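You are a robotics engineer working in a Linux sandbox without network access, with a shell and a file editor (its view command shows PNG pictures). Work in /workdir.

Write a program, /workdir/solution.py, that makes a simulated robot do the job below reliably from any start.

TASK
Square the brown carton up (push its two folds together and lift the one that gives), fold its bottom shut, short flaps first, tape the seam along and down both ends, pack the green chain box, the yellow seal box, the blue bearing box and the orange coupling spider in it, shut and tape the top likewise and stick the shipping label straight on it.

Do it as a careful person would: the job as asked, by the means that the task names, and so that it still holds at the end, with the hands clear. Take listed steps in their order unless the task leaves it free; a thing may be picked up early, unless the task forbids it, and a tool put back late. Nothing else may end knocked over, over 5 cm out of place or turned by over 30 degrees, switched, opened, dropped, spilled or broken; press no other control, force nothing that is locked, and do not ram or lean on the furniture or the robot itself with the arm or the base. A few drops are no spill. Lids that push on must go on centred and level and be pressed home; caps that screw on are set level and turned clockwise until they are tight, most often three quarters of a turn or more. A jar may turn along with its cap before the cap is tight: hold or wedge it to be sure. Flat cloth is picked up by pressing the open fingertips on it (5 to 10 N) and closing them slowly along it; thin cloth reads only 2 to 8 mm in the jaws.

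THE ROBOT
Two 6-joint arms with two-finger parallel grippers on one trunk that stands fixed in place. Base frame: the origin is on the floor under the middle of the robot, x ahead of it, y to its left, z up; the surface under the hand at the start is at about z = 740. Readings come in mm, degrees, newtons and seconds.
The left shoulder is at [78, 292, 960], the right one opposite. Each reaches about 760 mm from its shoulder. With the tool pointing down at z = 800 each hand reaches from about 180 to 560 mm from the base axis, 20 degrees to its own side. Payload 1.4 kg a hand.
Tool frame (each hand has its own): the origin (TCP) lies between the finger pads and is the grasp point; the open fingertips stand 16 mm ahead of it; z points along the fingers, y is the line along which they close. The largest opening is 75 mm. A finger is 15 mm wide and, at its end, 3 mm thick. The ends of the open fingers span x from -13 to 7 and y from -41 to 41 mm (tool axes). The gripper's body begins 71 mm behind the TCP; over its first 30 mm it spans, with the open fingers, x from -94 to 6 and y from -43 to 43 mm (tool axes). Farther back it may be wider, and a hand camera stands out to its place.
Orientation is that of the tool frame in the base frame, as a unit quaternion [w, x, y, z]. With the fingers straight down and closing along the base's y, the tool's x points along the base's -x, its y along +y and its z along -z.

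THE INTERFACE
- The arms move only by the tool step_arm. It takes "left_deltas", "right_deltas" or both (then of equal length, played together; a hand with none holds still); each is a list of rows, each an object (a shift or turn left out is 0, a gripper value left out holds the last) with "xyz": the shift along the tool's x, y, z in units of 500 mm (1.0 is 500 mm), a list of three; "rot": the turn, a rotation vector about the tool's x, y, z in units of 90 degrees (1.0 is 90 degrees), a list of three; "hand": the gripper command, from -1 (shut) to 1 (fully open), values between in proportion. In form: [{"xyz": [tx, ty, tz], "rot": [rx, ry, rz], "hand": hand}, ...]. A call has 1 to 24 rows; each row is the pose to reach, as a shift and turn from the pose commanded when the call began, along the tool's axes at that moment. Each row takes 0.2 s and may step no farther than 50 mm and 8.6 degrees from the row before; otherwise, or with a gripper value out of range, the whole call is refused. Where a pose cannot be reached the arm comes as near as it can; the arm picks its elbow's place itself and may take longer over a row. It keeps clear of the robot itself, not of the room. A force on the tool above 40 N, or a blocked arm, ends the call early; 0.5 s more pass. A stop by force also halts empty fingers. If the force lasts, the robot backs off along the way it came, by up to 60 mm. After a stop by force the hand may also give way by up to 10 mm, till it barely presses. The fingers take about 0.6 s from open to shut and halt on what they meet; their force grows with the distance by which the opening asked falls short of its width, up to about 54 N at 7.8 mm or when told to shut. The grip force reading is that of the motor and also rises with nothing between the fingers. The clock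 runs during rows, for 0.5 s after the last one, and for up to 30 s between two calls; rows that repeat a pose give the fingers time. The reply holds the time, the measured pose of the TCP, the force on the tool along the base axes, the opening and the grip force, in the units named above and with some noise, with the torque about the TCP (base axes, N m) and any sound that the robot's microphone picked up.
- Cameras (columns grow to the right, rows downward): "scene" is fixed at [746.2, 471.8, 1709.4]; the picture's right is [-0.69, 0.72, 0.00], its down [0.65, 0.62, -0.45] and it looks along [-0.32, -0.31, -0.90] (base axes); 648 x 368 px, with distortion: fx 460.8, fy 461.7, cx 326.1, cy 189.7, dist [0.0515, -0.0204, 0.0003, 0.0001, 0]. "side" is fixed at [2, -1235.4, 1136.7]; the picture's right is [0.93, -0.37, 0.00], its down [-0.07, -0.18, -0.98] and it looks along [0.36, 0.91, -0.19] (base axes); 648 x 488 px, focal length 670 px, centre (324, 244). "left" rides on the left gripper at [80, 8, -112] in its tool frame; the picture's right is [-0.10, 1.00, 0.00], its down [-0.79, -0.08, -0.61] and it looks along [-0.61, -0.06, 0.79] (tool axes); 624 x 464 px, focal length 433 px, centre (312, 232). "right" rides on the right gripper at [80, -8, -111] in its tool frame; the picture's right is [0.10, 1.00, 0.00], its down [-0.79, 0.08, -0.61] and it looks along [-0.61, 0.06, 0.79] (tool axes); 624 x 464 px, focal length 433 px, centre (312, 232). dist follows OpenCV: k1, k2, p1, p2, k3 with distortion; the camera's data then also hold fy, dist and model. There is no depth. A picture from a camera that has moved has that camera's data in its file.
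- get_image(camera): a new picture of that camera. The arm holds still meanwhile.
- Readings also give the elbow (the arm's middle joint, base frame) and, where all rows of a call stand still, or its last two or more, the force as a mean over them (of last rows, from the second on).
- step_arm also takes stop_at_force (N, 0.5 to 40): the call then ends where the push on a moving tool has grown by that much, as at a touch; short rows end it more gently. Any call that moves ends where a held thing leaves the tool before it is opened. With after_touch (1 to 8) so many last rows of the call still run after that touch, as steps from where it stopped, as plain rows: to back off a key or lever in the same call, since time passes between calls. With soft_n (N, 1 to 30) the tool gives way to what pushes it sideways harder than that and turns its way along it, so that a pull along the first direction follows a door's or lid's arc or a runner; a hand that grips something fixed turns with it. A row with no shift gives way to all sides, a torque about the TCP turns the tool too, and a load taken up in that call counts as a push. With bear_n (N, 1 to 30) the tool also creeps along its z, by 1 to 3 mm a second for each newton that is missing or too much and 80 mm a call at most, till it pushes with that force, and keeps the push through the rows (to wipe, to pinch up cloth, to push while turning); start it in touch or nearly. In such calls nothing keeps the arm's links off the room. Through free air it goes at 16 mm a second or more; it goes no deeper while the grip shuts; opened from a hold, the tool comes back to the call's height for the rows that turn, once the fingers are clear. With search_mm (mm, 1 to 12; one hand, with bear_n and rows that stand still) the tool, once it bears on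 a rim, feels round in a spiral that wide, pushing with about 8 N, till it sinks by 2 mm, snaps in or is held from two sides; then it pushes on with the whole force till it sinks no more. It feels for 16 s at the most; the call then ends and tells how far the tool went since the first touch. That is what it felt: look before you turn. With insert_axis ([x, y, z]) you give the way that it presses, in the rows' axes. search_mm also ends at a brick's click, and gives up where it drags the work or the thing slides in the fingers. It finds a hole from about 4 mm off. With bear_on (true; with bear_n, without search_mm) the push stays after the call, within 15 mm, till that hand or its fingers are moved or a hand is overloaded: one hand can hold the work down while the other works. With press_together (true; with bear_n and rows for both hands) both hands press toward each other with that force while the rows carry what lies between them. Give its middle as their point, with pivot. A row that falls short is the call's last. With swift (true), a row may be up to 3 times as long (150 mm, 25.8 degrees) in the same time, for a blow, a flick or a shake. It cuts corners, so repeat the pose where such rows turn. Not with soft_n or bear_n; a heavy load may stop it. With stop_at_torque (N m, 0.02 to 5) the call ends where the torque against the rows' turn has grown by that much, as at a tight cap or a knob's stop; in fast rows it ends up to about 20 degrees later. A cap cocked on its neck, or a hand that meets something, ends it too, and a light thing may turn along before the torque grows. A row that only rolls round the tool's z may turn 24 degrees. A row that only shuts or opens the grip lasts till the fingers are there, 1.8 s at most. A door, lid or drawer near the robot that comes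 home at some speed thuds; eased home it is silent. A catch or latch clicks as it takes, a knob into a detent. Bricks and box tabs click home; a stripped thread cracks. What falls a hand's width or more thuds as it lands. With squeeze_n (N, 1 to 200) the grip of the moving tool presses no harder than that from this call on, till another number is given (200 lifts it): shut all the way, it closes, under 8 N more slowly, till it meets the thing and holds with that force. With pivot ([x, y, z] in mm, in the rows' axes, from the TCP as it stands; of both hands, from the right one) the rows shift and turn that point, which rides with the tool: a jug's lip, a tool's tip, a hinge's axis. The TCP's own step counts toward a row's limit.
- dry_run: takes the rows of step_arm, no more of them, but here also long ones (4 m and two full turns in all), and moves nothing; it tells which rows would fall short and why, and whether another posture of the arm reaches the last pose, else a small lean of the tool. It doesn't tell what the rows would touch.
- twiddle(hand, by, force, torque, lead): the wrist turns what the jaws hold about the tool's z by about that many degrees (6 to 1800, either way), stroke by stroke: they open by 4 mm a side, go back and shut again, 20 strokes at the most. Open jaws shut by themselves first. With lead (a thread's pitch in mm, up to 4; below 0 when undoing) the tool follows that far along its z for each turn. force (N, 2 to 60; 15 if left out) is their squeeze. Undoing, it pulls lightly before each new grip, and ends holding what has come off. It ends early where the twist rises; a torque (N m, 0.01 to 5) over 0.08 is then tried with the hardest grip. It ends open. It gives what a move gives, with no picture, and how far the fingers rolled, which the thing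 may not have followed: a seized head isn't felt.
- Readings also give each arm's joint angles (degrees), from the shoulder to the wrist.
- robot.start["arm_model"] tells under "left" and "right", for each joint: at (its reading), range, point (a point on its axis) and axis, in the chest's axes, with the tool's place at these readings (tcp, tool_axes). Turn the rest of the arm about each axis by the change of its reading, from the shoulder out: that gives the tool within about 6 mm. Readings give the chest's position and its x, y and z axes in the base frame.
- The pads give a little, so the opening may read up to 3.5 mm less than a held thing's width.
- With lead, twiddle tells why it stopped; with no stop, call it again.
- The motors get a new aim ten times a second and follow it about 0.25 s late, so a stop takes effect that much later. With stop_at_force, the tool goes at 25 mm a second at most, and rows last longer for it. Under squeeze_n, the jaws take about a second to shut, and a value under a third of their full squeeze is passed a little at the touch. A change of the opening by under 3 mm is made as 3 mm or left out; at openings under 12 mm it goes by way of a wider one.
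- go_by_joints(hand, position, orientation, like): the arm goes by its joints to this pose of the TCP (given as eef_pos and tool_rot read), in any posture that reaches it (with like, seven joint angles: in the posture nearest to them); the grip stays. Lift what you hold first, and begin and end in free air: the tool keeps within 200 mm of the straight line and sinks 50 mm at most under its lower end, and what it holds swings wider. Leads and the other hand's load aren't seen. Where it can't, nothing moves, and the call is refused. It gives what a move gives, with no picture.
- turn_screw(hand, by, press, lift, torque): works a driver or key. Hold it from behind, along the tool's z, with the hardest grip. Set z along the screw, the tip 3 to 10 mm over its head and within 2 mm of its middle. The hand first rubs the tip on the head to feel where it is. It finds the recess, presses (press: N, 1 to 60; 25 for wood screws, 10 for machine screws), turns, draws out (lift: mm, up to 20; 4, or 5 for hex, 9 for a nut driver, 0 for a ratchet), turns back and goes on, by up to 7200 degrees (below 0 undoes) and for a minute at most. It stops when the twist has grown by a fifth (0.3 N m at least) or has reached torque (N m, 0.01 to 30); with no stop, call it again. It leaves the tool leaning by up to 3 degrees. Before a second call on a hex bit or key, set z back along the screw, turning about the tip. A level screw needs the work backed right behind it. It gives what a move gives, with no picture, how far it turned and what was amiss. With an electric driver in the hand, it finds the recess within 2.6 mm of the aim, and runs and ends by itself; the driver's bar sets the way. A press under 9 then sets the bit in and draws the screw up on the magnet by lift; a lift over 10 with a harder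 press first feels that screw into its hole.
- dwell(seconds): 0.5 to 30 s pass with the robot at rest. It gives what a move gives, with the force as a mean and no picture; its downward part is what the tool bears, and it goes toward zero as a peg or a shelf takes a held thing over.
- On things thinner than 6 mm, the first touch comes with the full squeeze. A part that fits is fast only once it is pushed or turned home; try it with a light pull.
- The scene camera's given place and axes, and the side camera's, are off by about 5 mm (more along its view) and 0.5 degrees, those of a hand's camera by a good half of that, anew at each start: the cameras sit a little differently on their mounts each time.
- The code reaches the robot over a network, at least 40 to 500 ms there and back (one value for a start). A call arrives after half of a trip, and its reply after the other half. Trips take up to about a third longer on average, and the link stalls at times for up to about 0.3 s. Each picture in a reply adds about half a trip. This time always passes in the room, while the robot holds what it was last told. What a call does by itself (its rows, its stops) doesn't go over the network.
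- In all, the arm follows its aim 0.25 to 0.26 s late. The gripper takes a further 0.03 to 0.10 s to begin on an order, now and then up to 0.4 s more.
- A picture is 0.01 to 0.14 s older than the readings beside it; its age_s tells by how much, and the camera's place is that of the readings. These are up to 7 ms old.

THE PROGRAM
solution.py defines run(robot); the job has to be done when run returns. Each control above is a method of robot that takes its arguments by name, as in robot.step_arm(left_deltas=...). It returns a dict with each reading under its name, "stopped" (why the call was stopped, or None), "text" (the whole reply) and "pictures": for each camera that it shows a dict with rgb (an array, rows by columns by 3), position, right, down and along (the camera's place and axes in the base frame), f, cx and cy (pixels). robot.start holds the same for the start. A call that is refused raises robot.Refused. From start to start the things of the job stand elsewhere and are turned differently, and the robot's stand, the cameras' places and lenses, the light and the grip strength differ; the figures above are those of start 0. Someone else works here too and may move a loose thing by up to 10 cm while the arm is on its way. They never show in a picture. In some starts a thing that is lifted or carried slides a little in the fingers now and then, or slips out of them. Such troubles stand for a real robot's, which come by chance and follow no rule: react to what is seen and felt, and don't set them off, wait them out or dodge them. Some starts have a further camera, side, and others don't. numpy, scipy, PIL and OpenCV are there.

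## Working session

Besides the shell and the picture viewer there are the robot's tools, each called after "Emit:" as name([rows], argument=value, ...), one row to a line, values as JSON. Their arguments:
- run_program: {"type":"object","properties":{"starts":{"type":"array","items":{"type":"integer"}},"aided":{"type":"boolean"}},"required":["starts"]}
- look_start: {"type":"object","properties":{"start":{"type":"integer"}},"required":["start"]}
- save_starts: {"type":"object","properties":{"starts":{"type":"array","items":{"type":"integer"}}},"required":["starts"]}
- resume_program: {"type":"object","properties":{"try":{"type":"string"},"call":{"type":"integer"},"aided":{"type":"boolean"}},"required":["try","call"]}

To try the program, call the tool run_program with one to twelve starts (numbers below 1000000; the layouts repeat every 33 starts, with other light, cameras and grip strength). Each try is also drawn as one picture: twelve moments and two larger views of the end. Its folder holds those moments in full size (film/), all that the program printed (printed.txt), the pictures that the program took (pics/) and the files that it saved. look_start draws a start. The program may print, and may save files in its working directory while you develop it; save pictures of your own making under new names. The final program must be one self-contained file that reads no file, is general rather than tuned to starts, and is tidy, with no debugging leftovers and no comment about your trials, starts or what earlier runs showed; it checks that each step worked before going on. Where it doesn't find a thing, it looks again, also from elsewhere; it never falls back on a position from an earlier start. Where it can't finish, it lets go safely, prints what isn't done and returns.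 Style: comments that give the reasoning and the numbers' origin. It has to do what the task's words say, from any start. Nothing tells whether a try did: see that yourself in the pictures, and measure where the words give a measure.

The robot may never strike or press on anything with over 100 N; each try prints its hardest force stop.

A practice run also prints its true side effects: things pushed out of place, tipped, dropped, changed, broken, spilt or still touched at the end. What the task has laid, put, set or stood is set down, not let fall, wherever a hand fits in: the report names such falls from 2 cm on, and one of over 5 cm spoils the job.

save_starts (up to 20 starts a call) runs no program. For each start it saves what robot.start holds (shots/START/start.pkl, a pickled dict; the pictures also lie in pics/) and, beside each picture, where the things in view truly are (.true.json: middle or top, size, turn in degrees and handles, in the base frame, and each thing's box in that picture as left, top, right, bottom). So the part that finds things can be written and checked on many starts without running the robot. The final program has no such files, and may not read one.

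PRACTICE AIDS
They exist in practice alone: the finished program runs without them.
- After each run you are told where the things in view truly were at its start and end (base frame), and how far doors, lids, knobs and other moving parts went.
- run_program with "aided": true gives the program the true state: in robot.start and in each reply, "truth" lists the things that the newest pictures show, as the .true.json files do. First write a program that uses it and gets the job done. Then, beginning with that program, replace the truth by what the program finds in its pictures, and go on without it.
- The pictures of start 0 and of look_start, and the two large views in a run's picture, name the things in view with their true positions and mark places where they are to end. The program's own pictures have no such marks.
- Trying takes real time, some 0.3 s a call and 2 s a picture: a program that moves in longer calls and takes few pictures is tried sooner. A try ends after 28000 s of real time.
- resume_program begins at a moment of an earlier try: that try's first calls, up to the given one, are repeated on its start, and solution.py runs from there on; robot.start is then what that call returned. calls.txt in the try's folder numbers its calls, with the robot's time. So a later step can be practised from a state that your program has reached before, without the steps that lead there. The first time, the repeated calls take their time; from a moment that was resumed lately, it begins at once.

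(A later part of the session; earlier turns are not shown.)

View /tmp/m.png

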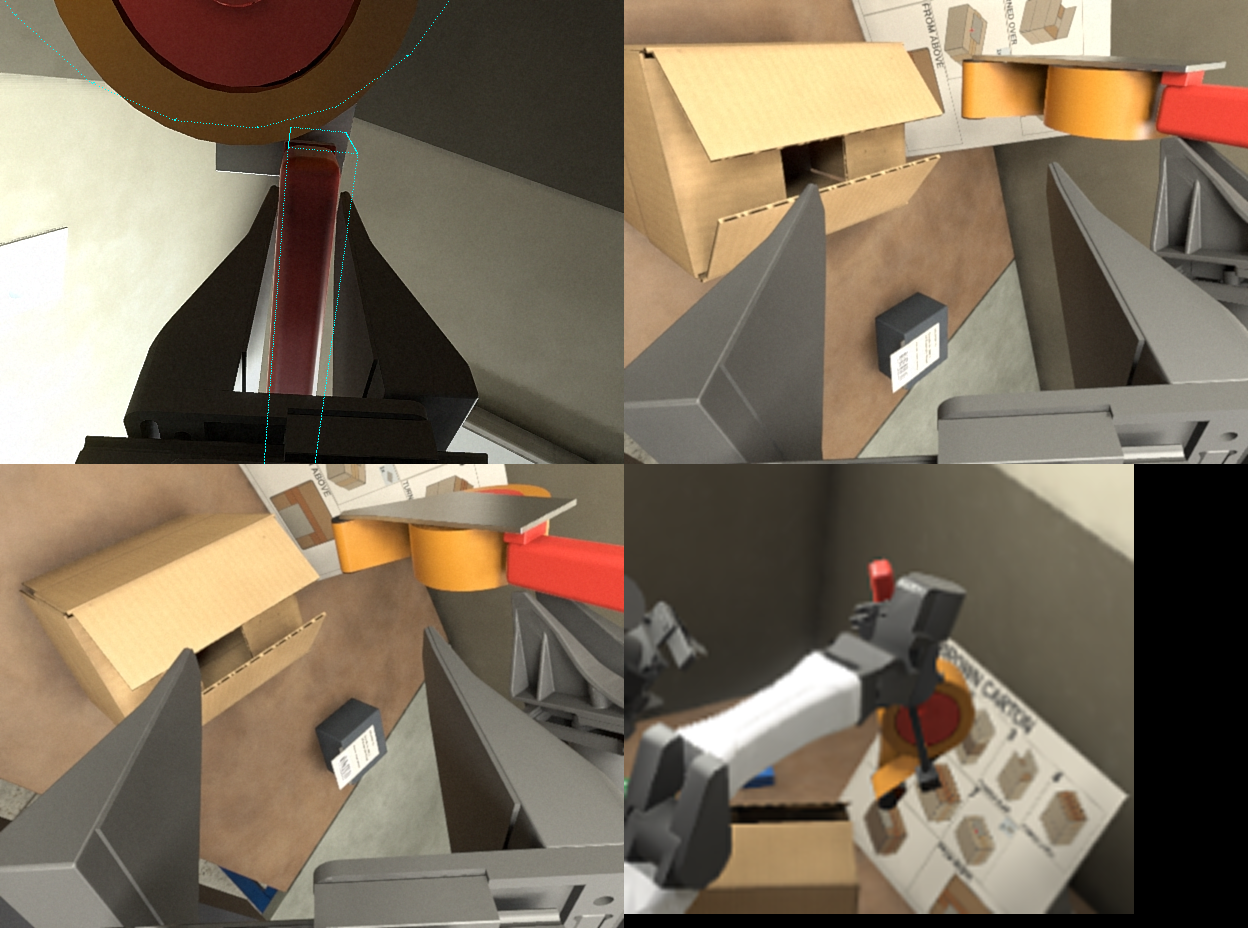

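```bash
cd /workdir && ls && wc -l src/*.py
```

```text
__pycache__
dev
pics
runs
shots
solution.py
solution_077.py
src
src_072
src_073b
src_076
src_077
start0
    91 src/a_base.py
   134 src/b_arm.py
   253 src/c_rig.py
   320 src/d_eyes.py
   221 src/e_things.py
   183 src/f_survey.py
   224 src/g_handle.py
   191 src/h_carton.py
   111 src/i_square.py
    68 src/j_tip.py
   153 src/k_flaps.py
   261 src/l_tape.py
   122 src/m_pack.py
   180 src/n_label.py
    99 src/o_job.py
    92 src/z_dev.py
  2703 total
```

```bash
cd /workdir && cat src/g_handle.py
```

```text
# -------------------------------------------------------------------------------------------------- moving loose things

class Grasp:
    """The tool's pose in the axes of the thing that it holds."""

    def __init__(self, p, R):
        self.p, self.R = p, R

    def aim(self, origin, axes, opening=None):
        return Aim(origin + axes @ self.p, axes @ self.R, opening)


def good_grasps(thing, leans=range(-45, 26, 5), rolls=(0, -10, 10), ahead=0):
    """Grasps across a good, with the fingertips 12 mm under its top and `ahead` of its middle."""
    def grasp(towards, R):
        return Grasp(Z * (GOODS[thing.name][3] - 12) + heading(towards) * ahead - R @ FINGERTIP + R @ X * 2, R)

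    return [grasp(towards, tool(towards, lean, roll)) for roll in rolls for lean in leans
            for towards in range(0, 360, thing.kind.period)]


def carrying_grasps():
    """Grasps of the gun's handle, as near to its weight as the roll allows, with the camera toward either end."""
    return [Grasp(vec(-88 + min(lean, 0) * 0.8, HANDLE_Y, HANDLE_HEIGHT - 2), tool(towards, lean * cos(towards)))
            for lean in (15, 25, 35, 45, 0, -15, -30) for towards in (180, 0)]


# With the camera toward the roller, the wrist can follow the whole stroke of the tape.
TAPING_GRASP = Grasp(vec(-85, HANDLE_Y, HANDLE_HEIGHT - 2), tool(0, 15))


def gape(thing):
    return min(75, thing.kind.width + 26)


def ease(rig, arm, thing, poses, grasp):
    """For many poses of a thing: the room (degrees of joint travel or mm, at most 14) that the hand has to take
    it there with this grasp."""
    axes = turn(Z * poses[:, 2:])
    p = np.column_stack([poses[:, :2], np.full(len(poses), TABLE)]) + axes @ grasp.p
    q, spare = arm.ik(np.stack([p, p + 60 * Z]), np.stack([axes @ grasp.R] * 2))
    room = np.minimum(spare.min(0), 14)
    fair = room > 0
    if fair.any():
        gap = rig.clearance(arm, q[:, fair], gape(thing), [thing], REST, low=True).min(0)
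        room[fair] = np.minimum(room[fair], gap + 6)
    return room


def usable(rig, arm, thing, grasps):
    """Those grasps that can be made where the thing lies, the easiest and most upright first."""
    rooms = [ease(rig, arm, thing, thing.pose[None], grasp)[0] for grasp in grasps]
    ranks = [room - 4 * grasp.R[2, 2] - 25 * abs(grasp.R[2, 1]) for room, grasp in zip(rooms, grasps)]
    return [grasps[k] for k in np.argsort(ranks)[::-1] if rooms[k] > 1]


def free_poses(rig, thing, keep_off, side):
    """Poses on one side of the bench in which a thing lies safely, clear of the others and of these boxes."""
    bench = rig.bench
    poses = np.stack(np.meshgrid(np.arange(bench.front + 40, 740, 15), side * np.arange(60, 700, 15),
                                 np.arange(-180, 180, 10 if thing.kind.period == 360 else 15)), -1).reshape(-1, 3)
    poses = poses[bench.bears(poses, 65)]
    outline = np.concatenate([patch(vec(x, y, 10), (length / 2, width / 2), 0, 6)
                              for x, y, length, width, _ in thing.kind.bulk])
    for box, gap in [(box, 14) for box in rig.boxes([thing])] + [(box, 0) for box in keep_off] + [(PLATE, 80)]:
        origins = np.insert(poses[:, :2], 2, TABLE, 1)
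        near = box.distance(origins + 10 * Z) < norm(outline).max() + gap
        points = outline @ np.swapaxes(turn(Z * poses[near, 2:]), 1, 2) + origins[near, None]
        near[near] = box.distance(points).min(1) < gap
        poses = poses[~near]
    return poses


def plan_move(rig, arm, thing, grasps, keep_off, later):
    """A grasp, and a free pose at which the thing can be set down with it and be taken with one of `later`."""
    poses = free_poses(rig, thing, keep_off, arm.side)
    poses = poses[np.argsort(norm(poses[:, :2] - thing.pose[:2]))]
    best = (4, None, None)
    for batch in np.array_split(poses, len(poses) // 600 + 1) if len(poses) else ():
        again = np.max([ease(rig, arm, thing, batch, grasp) for grasp in later], 0)
        batch, again = batch[again > 4], again[again > 4]
        for grasp in grasps[:8] if len(batch) else ():
            room = np.minimum(again, ease(rig, arm, thing, batch, grasp))
            if room.max() > best[0] + 1:
                best = room.max(), grasp, batch[room.argmax()]
        if best[0] > 11:
            break
    return best[1:]


def hover(rig, arm, points, R):
    """A picture of points from nearly the posture in which the hand will work there: the arm errs as it will then."""
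    for distance in vec(1, 0.85) * (170 + 0.7 * norm(np.ptp(points, axis=0))):
        # Seen 24 degrees off the fingers' line, they are in the upper half of the picture.
        aim = Aim(points.mean(0) - R @ (vec(80, 0, -112) + distance * vec(-sin(24), 0, cos(24))), R, 75)
        spare, gap = rig.room({arm: [aim]})
        if spare > 4 and gap > 15:
            rig.go(arm, aim)
            return snap(rig, arm)
    return look(rig, arm, points, (240, 360), 60)


def has_its_colour(thing, shot):
    """False if the shot shows another colour at the thing's place: it may have been moved while the hand came."""
    (x, y, *_, top), colour = thing.kind.parts[0], glossy(thing.kind.marks[0][0])
    pixels = project(shot.camera, patch(thing.point(x + 25 * (x < 0), y, top), (14, 5), thing.pose[2]))[0]
    pixels = pixels[lookup(shot.clear, pixels)]
    return len(pixels) < 8 or colour(*shot.sample(shot.hues, pixels[None])[0].T).mean() > 0.25


def line_up(thing, shot, across):
    """Refine a thing's pose in a picture from just above the grasp, most of all `across`, where the fingers close.
    False if it is not there."""
    before, shifts = thing.pose.copy(), np.arange(-20, 21)[:, None] * unit(across * (1, 1, 0))
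    thing.pose += shifts[contrast([shot], thing, shifts, 4.0)[0].argmax()]
    if fit([shot], thing, [(thing.pose, vec(3, 3, 2)), (shot.wobble, RANGING)], (10, 6, 4, 3), 3.0) < 0.4:
        thing.pose[:], shot.wobble[:] = before, 0
    return has_its_colour(thing, shot)


def pick(rig, arm, thing, grasp):
    """Take a thing and lift it. False if it is not where it was, or was missed."""
    before = thing.pose.copy()
    if not sight(rig, thing, hover(rig, arm, thing.points(), thing.axes @ grasp.R)):
        find(rig, arm, thing)
        return False
    thing.pose[2] = before[2] + wrap(thing.pose[2] - before[2], thing.kind.period)
    if norm(thing.pose - before) > 25 or ease(rig, arm, thing, thing.pose[None], grasp)[0] < 0:
        return False
    rig.go(arm, grasp.aim(thing.point(z=70), thing.axes, 75))
    if not line_up(thing, snap(rig, arm), arm.pose[1][:, 1]) or ease(rig, arm, thing, thing.pose[None], grasp)[0] < -8:
        return False
    above, near, at = (grasp.aim(thing.point(z=z), thing.axes, gape(thing)) for z in (60, 26, 0))
    rig.move({arm: above}, 15, hold=1)
    rig.move({arm: near}, 15)
    rig.settle({arm: near}, 2.0, 2)
    if rig.move({arm: at}, 8) and norm(arm.pose[0] - at.p) < 8:
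        rig.grip(arm, 0, squeeze_n=thing.kind.squeeze)
        if abs(arm.opening - thing.kind.width) < 7:
            balls = np.concatenate([patch(box.middle, box.half - box.half[2] / 2, thing.pose[2], 3)
                                    for box in thing.boxes()])
            radii = np.repeat([box.half[2] * 1.2 for box in thing.boxes()], 9)
            arm.held, arm.grasp, arm.load = thing, grasp, np.column_stack([(balls - at.p) @ at.R, radii])
            thing.home = thing.pose.copy() if thing.home is None else thing.home
            rig.shift({arm: 60 * Z}, 15)
            return True
    rig.grip(arm, gape(thing), squeeze_n=200)
    rig.shift({arm: 60 * Z}, 15)
    return False


def put(rig, arm, pose):
    """Set the held thing down at a pose on the bench and lift the hand off it."""
    thing, grasp, origin, axes = arm.held, arm.grasp, vec(*pose[:2], TABLE), turn(Z * pose[2])
    rig.go(arm, grasp.aim(origin + 60 * Z, axes))
    near = grasp.aim(origin + 14 * Z, axes)
    if not rig.move({arm: near}, 10) and norm(arm.tip - near.tip) > 12:
        raise Trouble(f'something is in the way of the {thing.name}')
    thing.pose[:] = pose
    rig.settle({arm: near}, 2.5, 2)
    rig.move({arm: grasp.aim(origin - 2 * Z, axes)}, 5, hold=1)
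    rig.release(arm)
    rig.grip(arm, gape(thing), squeeze_n=200)
    rig.shift({arm: 65 * Z}, 12)


def draw_near(rig, arm, thing, grasps):
    """Drag a thing that no grasp reaches to where one does, with the shut fingertips pressed on its top."""
    find(rig, arm, thing)
    top = thing.point(z=max(part[-1] for part in thing.kind.parts))
    drags = vec(*(heading(angle) * length for length in (40, 70, 110) for angle in range(0, 360, 20)))
    gaps = np.min([box.distance(thing.points() - Z * 10 + drags[:, None, None] * vec(0, 0.3, 0.6, 1)[:, None, None])
                   for box in rig.boxes([thing])], (0, 3))
    drags = drags[(gaps.min(1) >= np.minimum(gaps[:, 0] - 1, 8)) & rig.bench.bears(top + drags, 60)]
    rooms = np.max([ease(rig, arm, thing, thing.pose + drags, grasp) for grasp in grasps], 0)
    home = bearing(arm.base - top)
    tools = [tool(home + off, -lean, roll) for off, lean, roll in (
        (0, 15, 0), (0, 30, 0), (0, 40, 0), (0, 48, 0), (70, 20, 55), (-70, 20, -55), (70, 20, 65), (-70, 20, -65))]
    for drag in drags[np.argsort(-rooms, kind='stable')[:12]]:
        for R in tools:
            # The soft wrist trails by some 10 mm while it drags.
            end = top + drag + unit(drag) * 10
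            way = [at_tip(top + Z * 30, R, 0), at_tip(top, R, 0, -8 * Z), at_tip(end, R, 0, -8 * Z),
                   at_tip(top + drag, R, 0), at_tip(top + drag + Z * 50, R, 0)]
            if min(rig.room({arm: way}, [thing])) > 3:
                thing.home = thing.pose.copy() if thing.home is None else thing.home
                rig.go(arm, way[0])
                rig.settle({arm: way[0]}, 2.5, 2)
                rig.move({arm: way[1:]}, 10)
                thing.pose += drag
                return find(rig, arm, thing)
    raise Trouble(f'the {thing.name} is out of reach')


def set_aside(rig, arm, thing, grasps, keep_off, *wishes):
    """Move a thing to a free place from which it can be taken again; each wish is a list of grasps for that."""
    for _ in range(6):
        try:
            fit_ones = usable(rig, arm, thing, grasps)
            if not fit_ones:
                draw_near(rig, arm, thing, grasps[:60])
                continue
            grasp, pose = next((plan for plan in (plan_move(rig, arm, thing, fit_ones, keep_off, later)
                                                  for later in wishes) if plan[0]), (None, None))
            if grasp is None:
                break
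            if pick(rig, arm, thing, grasp):
                return put(rig, arm, pose)
        except Slipped as trouble:
            print(f'Trying again: {trouble}.')
            recover(rig, arm, thing)
    raise Trouble(f'the {thing.name} could not be moved aside')


def recover(rig, arm, thing):
    """Find a thing that has just left the fingers. They stay shut till they are clear of it."""
    rig.shift({arm: 60 * Z})
    find(rig, arm, thing)


def in_the_way(thing, boxes):
    return min(box.distance(thing.points() - 5 * Z).min() for box in boxes) < 0
```

```bash
cd /workdir && cat src/l_tape.py
```

```text
# --------------------------------------------------------------------------------------------------------------- taping

DOWN = 50.0     # how far the tape goes down the end walls; the card shows about 45 mm


class InHand:
    """The gun as it sits in a hand: `slip` holds how far the grasp is shifted and turned, in the gun's axes."""

    def __init__(self, arm, planned):
        self.arm, self.planned, self.slip = arm, planned, np.zeros(6)
        self.beside = []

    @property
    def grasp(self):
        return Grasp(self.planned.p + self.slip[:3], turn(self.slip[3:]) @ self.planned.R)

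    def point(self, local):
        (p, R), grasp = self.arm.pose, self.grasp
        return p + R @ grasp.R.T @ (local - grasp.p)

    def blocks(self):
        axes = self.arm.pose[1] @ self.grasp.R.T
        return self.beside + [(self.point(middle - Z * TABLE), axes @ own, half)
                              for middle, own, half in Thing('tape gun').blocks()]

    def measure(self, rig, carton, sides):
        """Measure it against the carton, with both in the other hand's pictures: the tape sticks only within about
        10 mm of the seam, and the two arms together err as much. False if it is not made out."""
        gun = [self.point(vec(x, y, 29)) for x, y in ((108, -60), (100, -40), (55, -30), (0, -55), (0, 55))]
        top = patch(carton.middle + Z * HINGE[LONG], (LONG / 2, SHORT / 2), carton.lengthwise(0), 3)
        points, shots = np.vstack([gun * 2, top]), []
        for side in sides:
            shots.append(look(rig, rig.other(self.arm), points, (330, 440), 32, side, unlike=shots))
        cameras = [(shot.wobble, 4 * WOBBLE) for shot in shots] + [(carton.flaps, upper_flaps(carton, 3, 0))]
        fit(shots, carton, cameras, (24, 16, 10, 6, 4))
        self.beside = []
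        for k, span in ((4, 30), (0, 24), (1, 14), (4, 30)):
            sweep(shots, self, self.slip, k, np.arange(-span, span + 1, 2.0))
        slip = [(self.slip, vec(8, 8, 8, 0.7, 4, 1.5))]
        share = fit(shots, self, slip, (12, 8, 5, 3), 5.0)
        self.beside = carton.blocks()
        return min(share, fit(shots, self, slip + cameras[:-1], (4, 3, 3), 5.0)) > 0.42


def round_the_spot(rig):
    """What the standing carton and the fingers at it need of the bench."""
    return [Box(rig.bench.spot, (170, 190, 100))]


def take_gun(rig, gun):
    """Pick the gun up for taping, after laying it elsewhere if that grasp cannot be made where it lies."""
    for _ in range(5):
        try:
            if not usable(rig, rig.right, gun, [TAPING_GRASP]):
                set_aside(rig, rig.right, gun, carrying_grasps(), round_the_spot(rig), [TAPING_GRASP])
            if pick(rig, rig.right, gun, TAPING_GRASP):
                return InHand(rig.right, TAPING_GRASP)
        except Slipped as trouble:
            print(f'Trying again: {trouble}.')
            recover(rig, rig.right, gun)
    raise Trouble('the tape gun could not be picked up')


def park_gun(rig, gun):
    _, pose = plan_move(rig, rig.right, gun, [TAPING_GRASP], round_the_spot(rig), carrying_grasps()[:8:2])
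    put(rig, rig.right, gun.pose.copy() if pose is None else pose)


class Stroke:
    """The gun's way over the carton. Places are those of the roller's axis: `u` along the seam from its middle,
    `z` above the carton's top. The gun leans toward where it goes; `push` acts that way and `press` downward."""

    END = LONG / 2 + BOARD + ROLLER_RADIUS

    def __init__(self, rig, carton, held):
        self.rig, self.carton, self.held = rig, carton, held
        self.seam = carton.lengthwise(SEAM)
        self.along, self.top = heading(self.seam), carton.middle + Z * (HINGE[LONG] + BOARD)

    def aim(self, u, z, lean, push=0, press=0):
        axes = frame(np.cross(Z, self.along), x=-Z * cos(lean) - self.along * sin(lean))
        force = self.along * push - Z * press
        # The pads let the roller give way by 1.7 mm a newton, which the readings do not show.
        roller = self.top + self.along * u + Z * z + axes[:, 1] * 1.7 * (force @ axes[:, 1])
        aim = self.held.grasp.aim(roller - axes @ ROLLER, axes)
        aim.pushes = [(roller, force), (roller - axes @ (ROLLER + (20, 10, -29)), Z * GUN_WEIGHT)]
        return aim

    def roll(self, *stages, step=5, steer=0.6):
        """Go through the stages and trim out the roller's error across its push (sideways by the share `steer`).
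        Returns how far it has gone beyond the last one along the push."""
        arm = self.rig.right
        if not self.rig.move({arm: [self.aim(*stage) for stage in stages]}, step, hold=1):
            raise Trouble('the tape gun was stopped')
        roller, force = self.aim(*stages[-1]).pushes[0]
        error, way = roller - self.held.point(ROLLER), force / max(norm(force), 0.01)
        aside = heading(self.seam - 90)
        trim = 0.6 * (error - way * (error @ way)) + (steer - 0.6) * aside * (error @ aside)
        self.rig.correct(arm, np.clip(trim, -5, 5))
        return -error @ way

    def hold(self, u, aside, tools, opening, touch):
        """Press the flaps down with the left hand at a point of the top, from the height at which it will `touch`
        them; their springs take about 15 N. Returns its aim there."""
        rig, arm = self.rig, self.rig.left
        point = self.top + self.along * u + heading(self.seam - 90) * aside
        ways = best_ways(rig, self.carton, [
            {arm: [at_tip(point + Z * up, tool(self.seam, -pitch, roll), opening, -Z * force)
                   for up, force in ((touch + 45, 0), (touch + 22, 0), (touch, 0), (touch * 0.7, 6), (0, 17))]}
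            for pitch, roll in tools])
        rig.go(arm, ways[arm][0])
        rig.move(part(ways, 1), 12)
        rig.settle(part(ways, 1), 2.0, 2)
        rig.move(stretch(ways, 2, 5), 7, hold=2)
        # A carton that stands on its flaps sways with the hand, and is led back.
        sway = np.clip(point - arm.tip, -10, 10) * (1, 1, 0) * (self.carton.axes[2, 2] > 0)
        rig.correct(arm, sway + Z * np.clip((arm.force[2] - 20) / 3, -3, 5))
        rig.move(part(ways, 4), 4, hold=1)
        return ways[arm][4]

    def let_go(self, hold):
        """Take the left hand off, away from the gun that leans over it."""
        tip = hold.pushes[0][0]
        way = [at_tip(tip + self.along * u + Z * up, hold.R) for u, up in ((4, 10), (35, 24), (60, 55))]
        self.rig.move({self.rig.left: way}, 10)

    def asides(self):
        """Go on as before, then to either side of that, then as before again; and listen from now on."""
        self.rig.heard.clear()
        for shift in (0, -8, 16, -8):
            self.top = self.top + heading(self.seam - 90) * shift
            yield

    def up_the_wall(self):
        """Start the tape low on the far end wall, and bring it up and over the edge."""
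        radius = ROLLER_RADIUS
        self.roll((-self.END - 25, -DOWN, 12), step=12)
        # The wall is up to 10 mm from where it is reckoned. The tape is heard ripping off the roll once it sticks;
        # a roller that is held back by 5 mm without that sound stands beside the middle.
        for _ in self.asides():
            self.roll((-self.END - 14, -DOWN, 12))
            for u in vec(-3, 1, 5, 9, 13, 17) - self.END:
                if self.roll((u, -DOWN, 12, 3.5)) < -5 or self.rig.hears('rip'):
                    break
            if self.rig.hears('rip'):
                break
        u += 2
        self.roll((u, -DOWN / 2, 12, 3.5), step=4)
        # The roller would leap over the edge and leave a gap, so it is lifted over it and set down just behind it.
        edge = u + radius + np.clip(self.roll((u, -4, 12, 3.5), step=4) / 2, -6, 6)
        self.roll((u, 4, 12, 1.5), (u - 4, radius + 6, 12), (edge + 8, radius + 8, 12), step=4)
        for _ in range(4):
            self.top -= Z * self.roll((edge + 8, radius, 12, 0, 3.5), step=3, steer=0.2) / 2
            if (self.held.point(ROLLER) - self.top) @ self.along < edge + 11:
                break

    def along_the_top(self, *places):
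        """Roll along the seam, following the top's height."""
        for u, lean in places:
            self.top -= Z * self.roll((u, ROLLER_RADIUS, lean, 0, 4))

    def down_the_wall(self):
        """Roll on till the roller drops over the near edge, and then down that wall. Returns its `u` there."""
        for u in np.arange(-20, 20, 4) + self.END:
            if self.roll((u, ROLLER_RADIUS, 48, 0, 4), step=4, steer=0.1) > 9:
                break
        else:
            raise Trouble('the roller does not find the edge')
        # Pushed at the wall, the leaning gun rides up by some 10 mm, and must not get back on the edge.
        for _ in self.asides():
            u = self.END - 3
            self.roll((u + 5, -18, 48), step=4)
            for z, push in ((-18, 2.5), (-20, 3.5), (-DOWN * 0.7, 3.5), (-DOWN, 3.5)):
                u -= self.roll((u, z, 48, -push), step=4)
            # There is a rip for every 20 mm that are laid.
            if self.rig.hears('rip') > 1:
                break
        return u

    def cut(self, u):
        """Tip the gun toward the wall till its blade, 25 mm ahead of the roller, parts the tape."""
        for lean in range(44, 19, -4):
            self.rig.heard.clear()
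            self.roll((u - ROLLER_RADIUS + max(ROLLER_RADIUS, 25 * cos(lean) - 11 * sin(lean)), -DOWN, lean, -2))
            if self.rig.hears('snap'):
                break
        self.roll((self.END + 30, -30, 30))
        self.roll((self.END + 40, 60, 25), step=15)

    def run(self):
        """One strip, from the far wall to the near one. The left hand holds both flaps shut till the tape does,
        and then keeps the carton from sliding."""
        rig, ready = self.rig, (-self.END - 25, 40, 12)
        rig.go(rig.right, self.aim(-self.END - 40, 50, 12))
        self.roll(ready)
        self.roll(ready)
        for sides in ((5, -35), (-10, -50)):
            if self.held.measure(rig, self.carton, self.seam + vec(*sides)):
                break
            self.held.slip[:] = 0
        # The fingers, 62 mm apart, meet the sloping flaps 44 mm from their hinges.
        slope = 90 - self.carton.flaps[upper_flaps(self.carton, 1, 0) > 0].mean()
        hold = self.hold(80, 0, [(35, 0), (45, 0), (25, 0)], 62, min(44 * sin(slope) / cos(slope), 48))
        # Standing on its flaps, the carton yields to that hand by some 4 mm.
        self.top -= heading(self.seam - 90) * 4 * (self.carton.axes[2, 2] > 0)
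        self.up_the_wall()
        self.along_the_top((-75, 14), (-48, 14))
        self.let_go(hold)
        hold = self.hold(-10, 58, [(pitch, roll) for pitch in (25, 35, 15) for roll in (24, 32)], 0, 0)
        self.along_the_top((-20, 15), (10, 22), (38, 32), (65, 41), (88, 48))
        self.cut(self.down_the_wall())
        self.let_go(hold)


def shows_tape(rig, arm, carton, points, out):
    """Whether the strip covers these points of the face that looks `out`. It is redder and yellower than the card
    beside it by 0.7 to 1.6, but gloss can hide that from one side."""
    across, shots = heading(carton.lengthwise(SEAM) + 90), []
    while len(points) and len(shots) < 4:
        # The strip is 48 mm wide, and the seam's own crack shows through its middle.
        places = points[:, None] + across * vec(-16, -12, -8, 8, 12, 16, -50, -42, -34, 34, 42, 50)[:, None]
        shot = look(rig, arm, np.vstack([*places[:, [6, 11]], carton.middle + Z * 50]), (260, 400),
                    50 if out is Z else 15, facing=out, unlike=shots)
        fit([shot], carton, [(shot.wobble, 3 * WOBBLE)], (10, 6, 4))
        pixels = project(shot.camera, places.reshape(-1, 3))[0].reshape(len(points), -1, 2)
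        warmth = shot.sample(shot.tones, pixels)[..., 1:].sum(-1)
        taped = (np.median(warmth[:, :6], 1) - np.median(warmth[:, 6:], 1) > 0.3) & lookup(shot.clear, pixels).all(1)
        points, shots = points[~taped], shots + [shot]
    return not len(points)


def bare_stretches(rig, carton):
    """Those of the seam and the end walls under it that lack tape."""
    along, top = heading(carton.lengthwise(SEAM)), carton.middle + Z * (HINGE[LONG] + BOARD)
    stretches = {'seam': (rig.left, Z, top + np.linspace(-96, 96, 25)[:, None] * along)}
    for name, arm, out in (('near end', rig.left, along), ('far end', rig.right, -along)):
        stretches[name] = arm, out, top + out * (LONG / 2 + BOARD) - np.linspace(12, 36, 5)[:, None] * Z
    return [name for name, (arm, out, points) in stretches.items() if not shows_tape(rig, arm, carton, points, out)]


def tape_seam(rig, carton):
    """Tape the upper seam and look at the strip; if a stretch is bare, lay another over it."""
    gun, longs = rig.gun, upper_flaps(carton, 1, 0) > 0
    for _ in range(3):
        rig.go(rig.left, REST)
        held = take_gun(rig, gun)
        Stroke(rig, carton, held).run()
        park_gun(rig, gun)
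        carton.flaps[longs] = 90
        watch(rig, carton)
        bare = bare_stretches(rig, carton)
        if not bare:
            break
        if 'seam' in bare:
            watch(rig, carton, flaps=12 * longs)
    if carton.flaps[longs].max() < 80:
        raise Trouble('the tape does not hold the flaps')
    carton.flaps[upper_flaps(carton, 1, 1) > 0] = 90
    rig.doubts += [f'tape on the {name} at the {"bottom" if carton.axes[2, 2] > 0 else "top"}' for name in bare]
```

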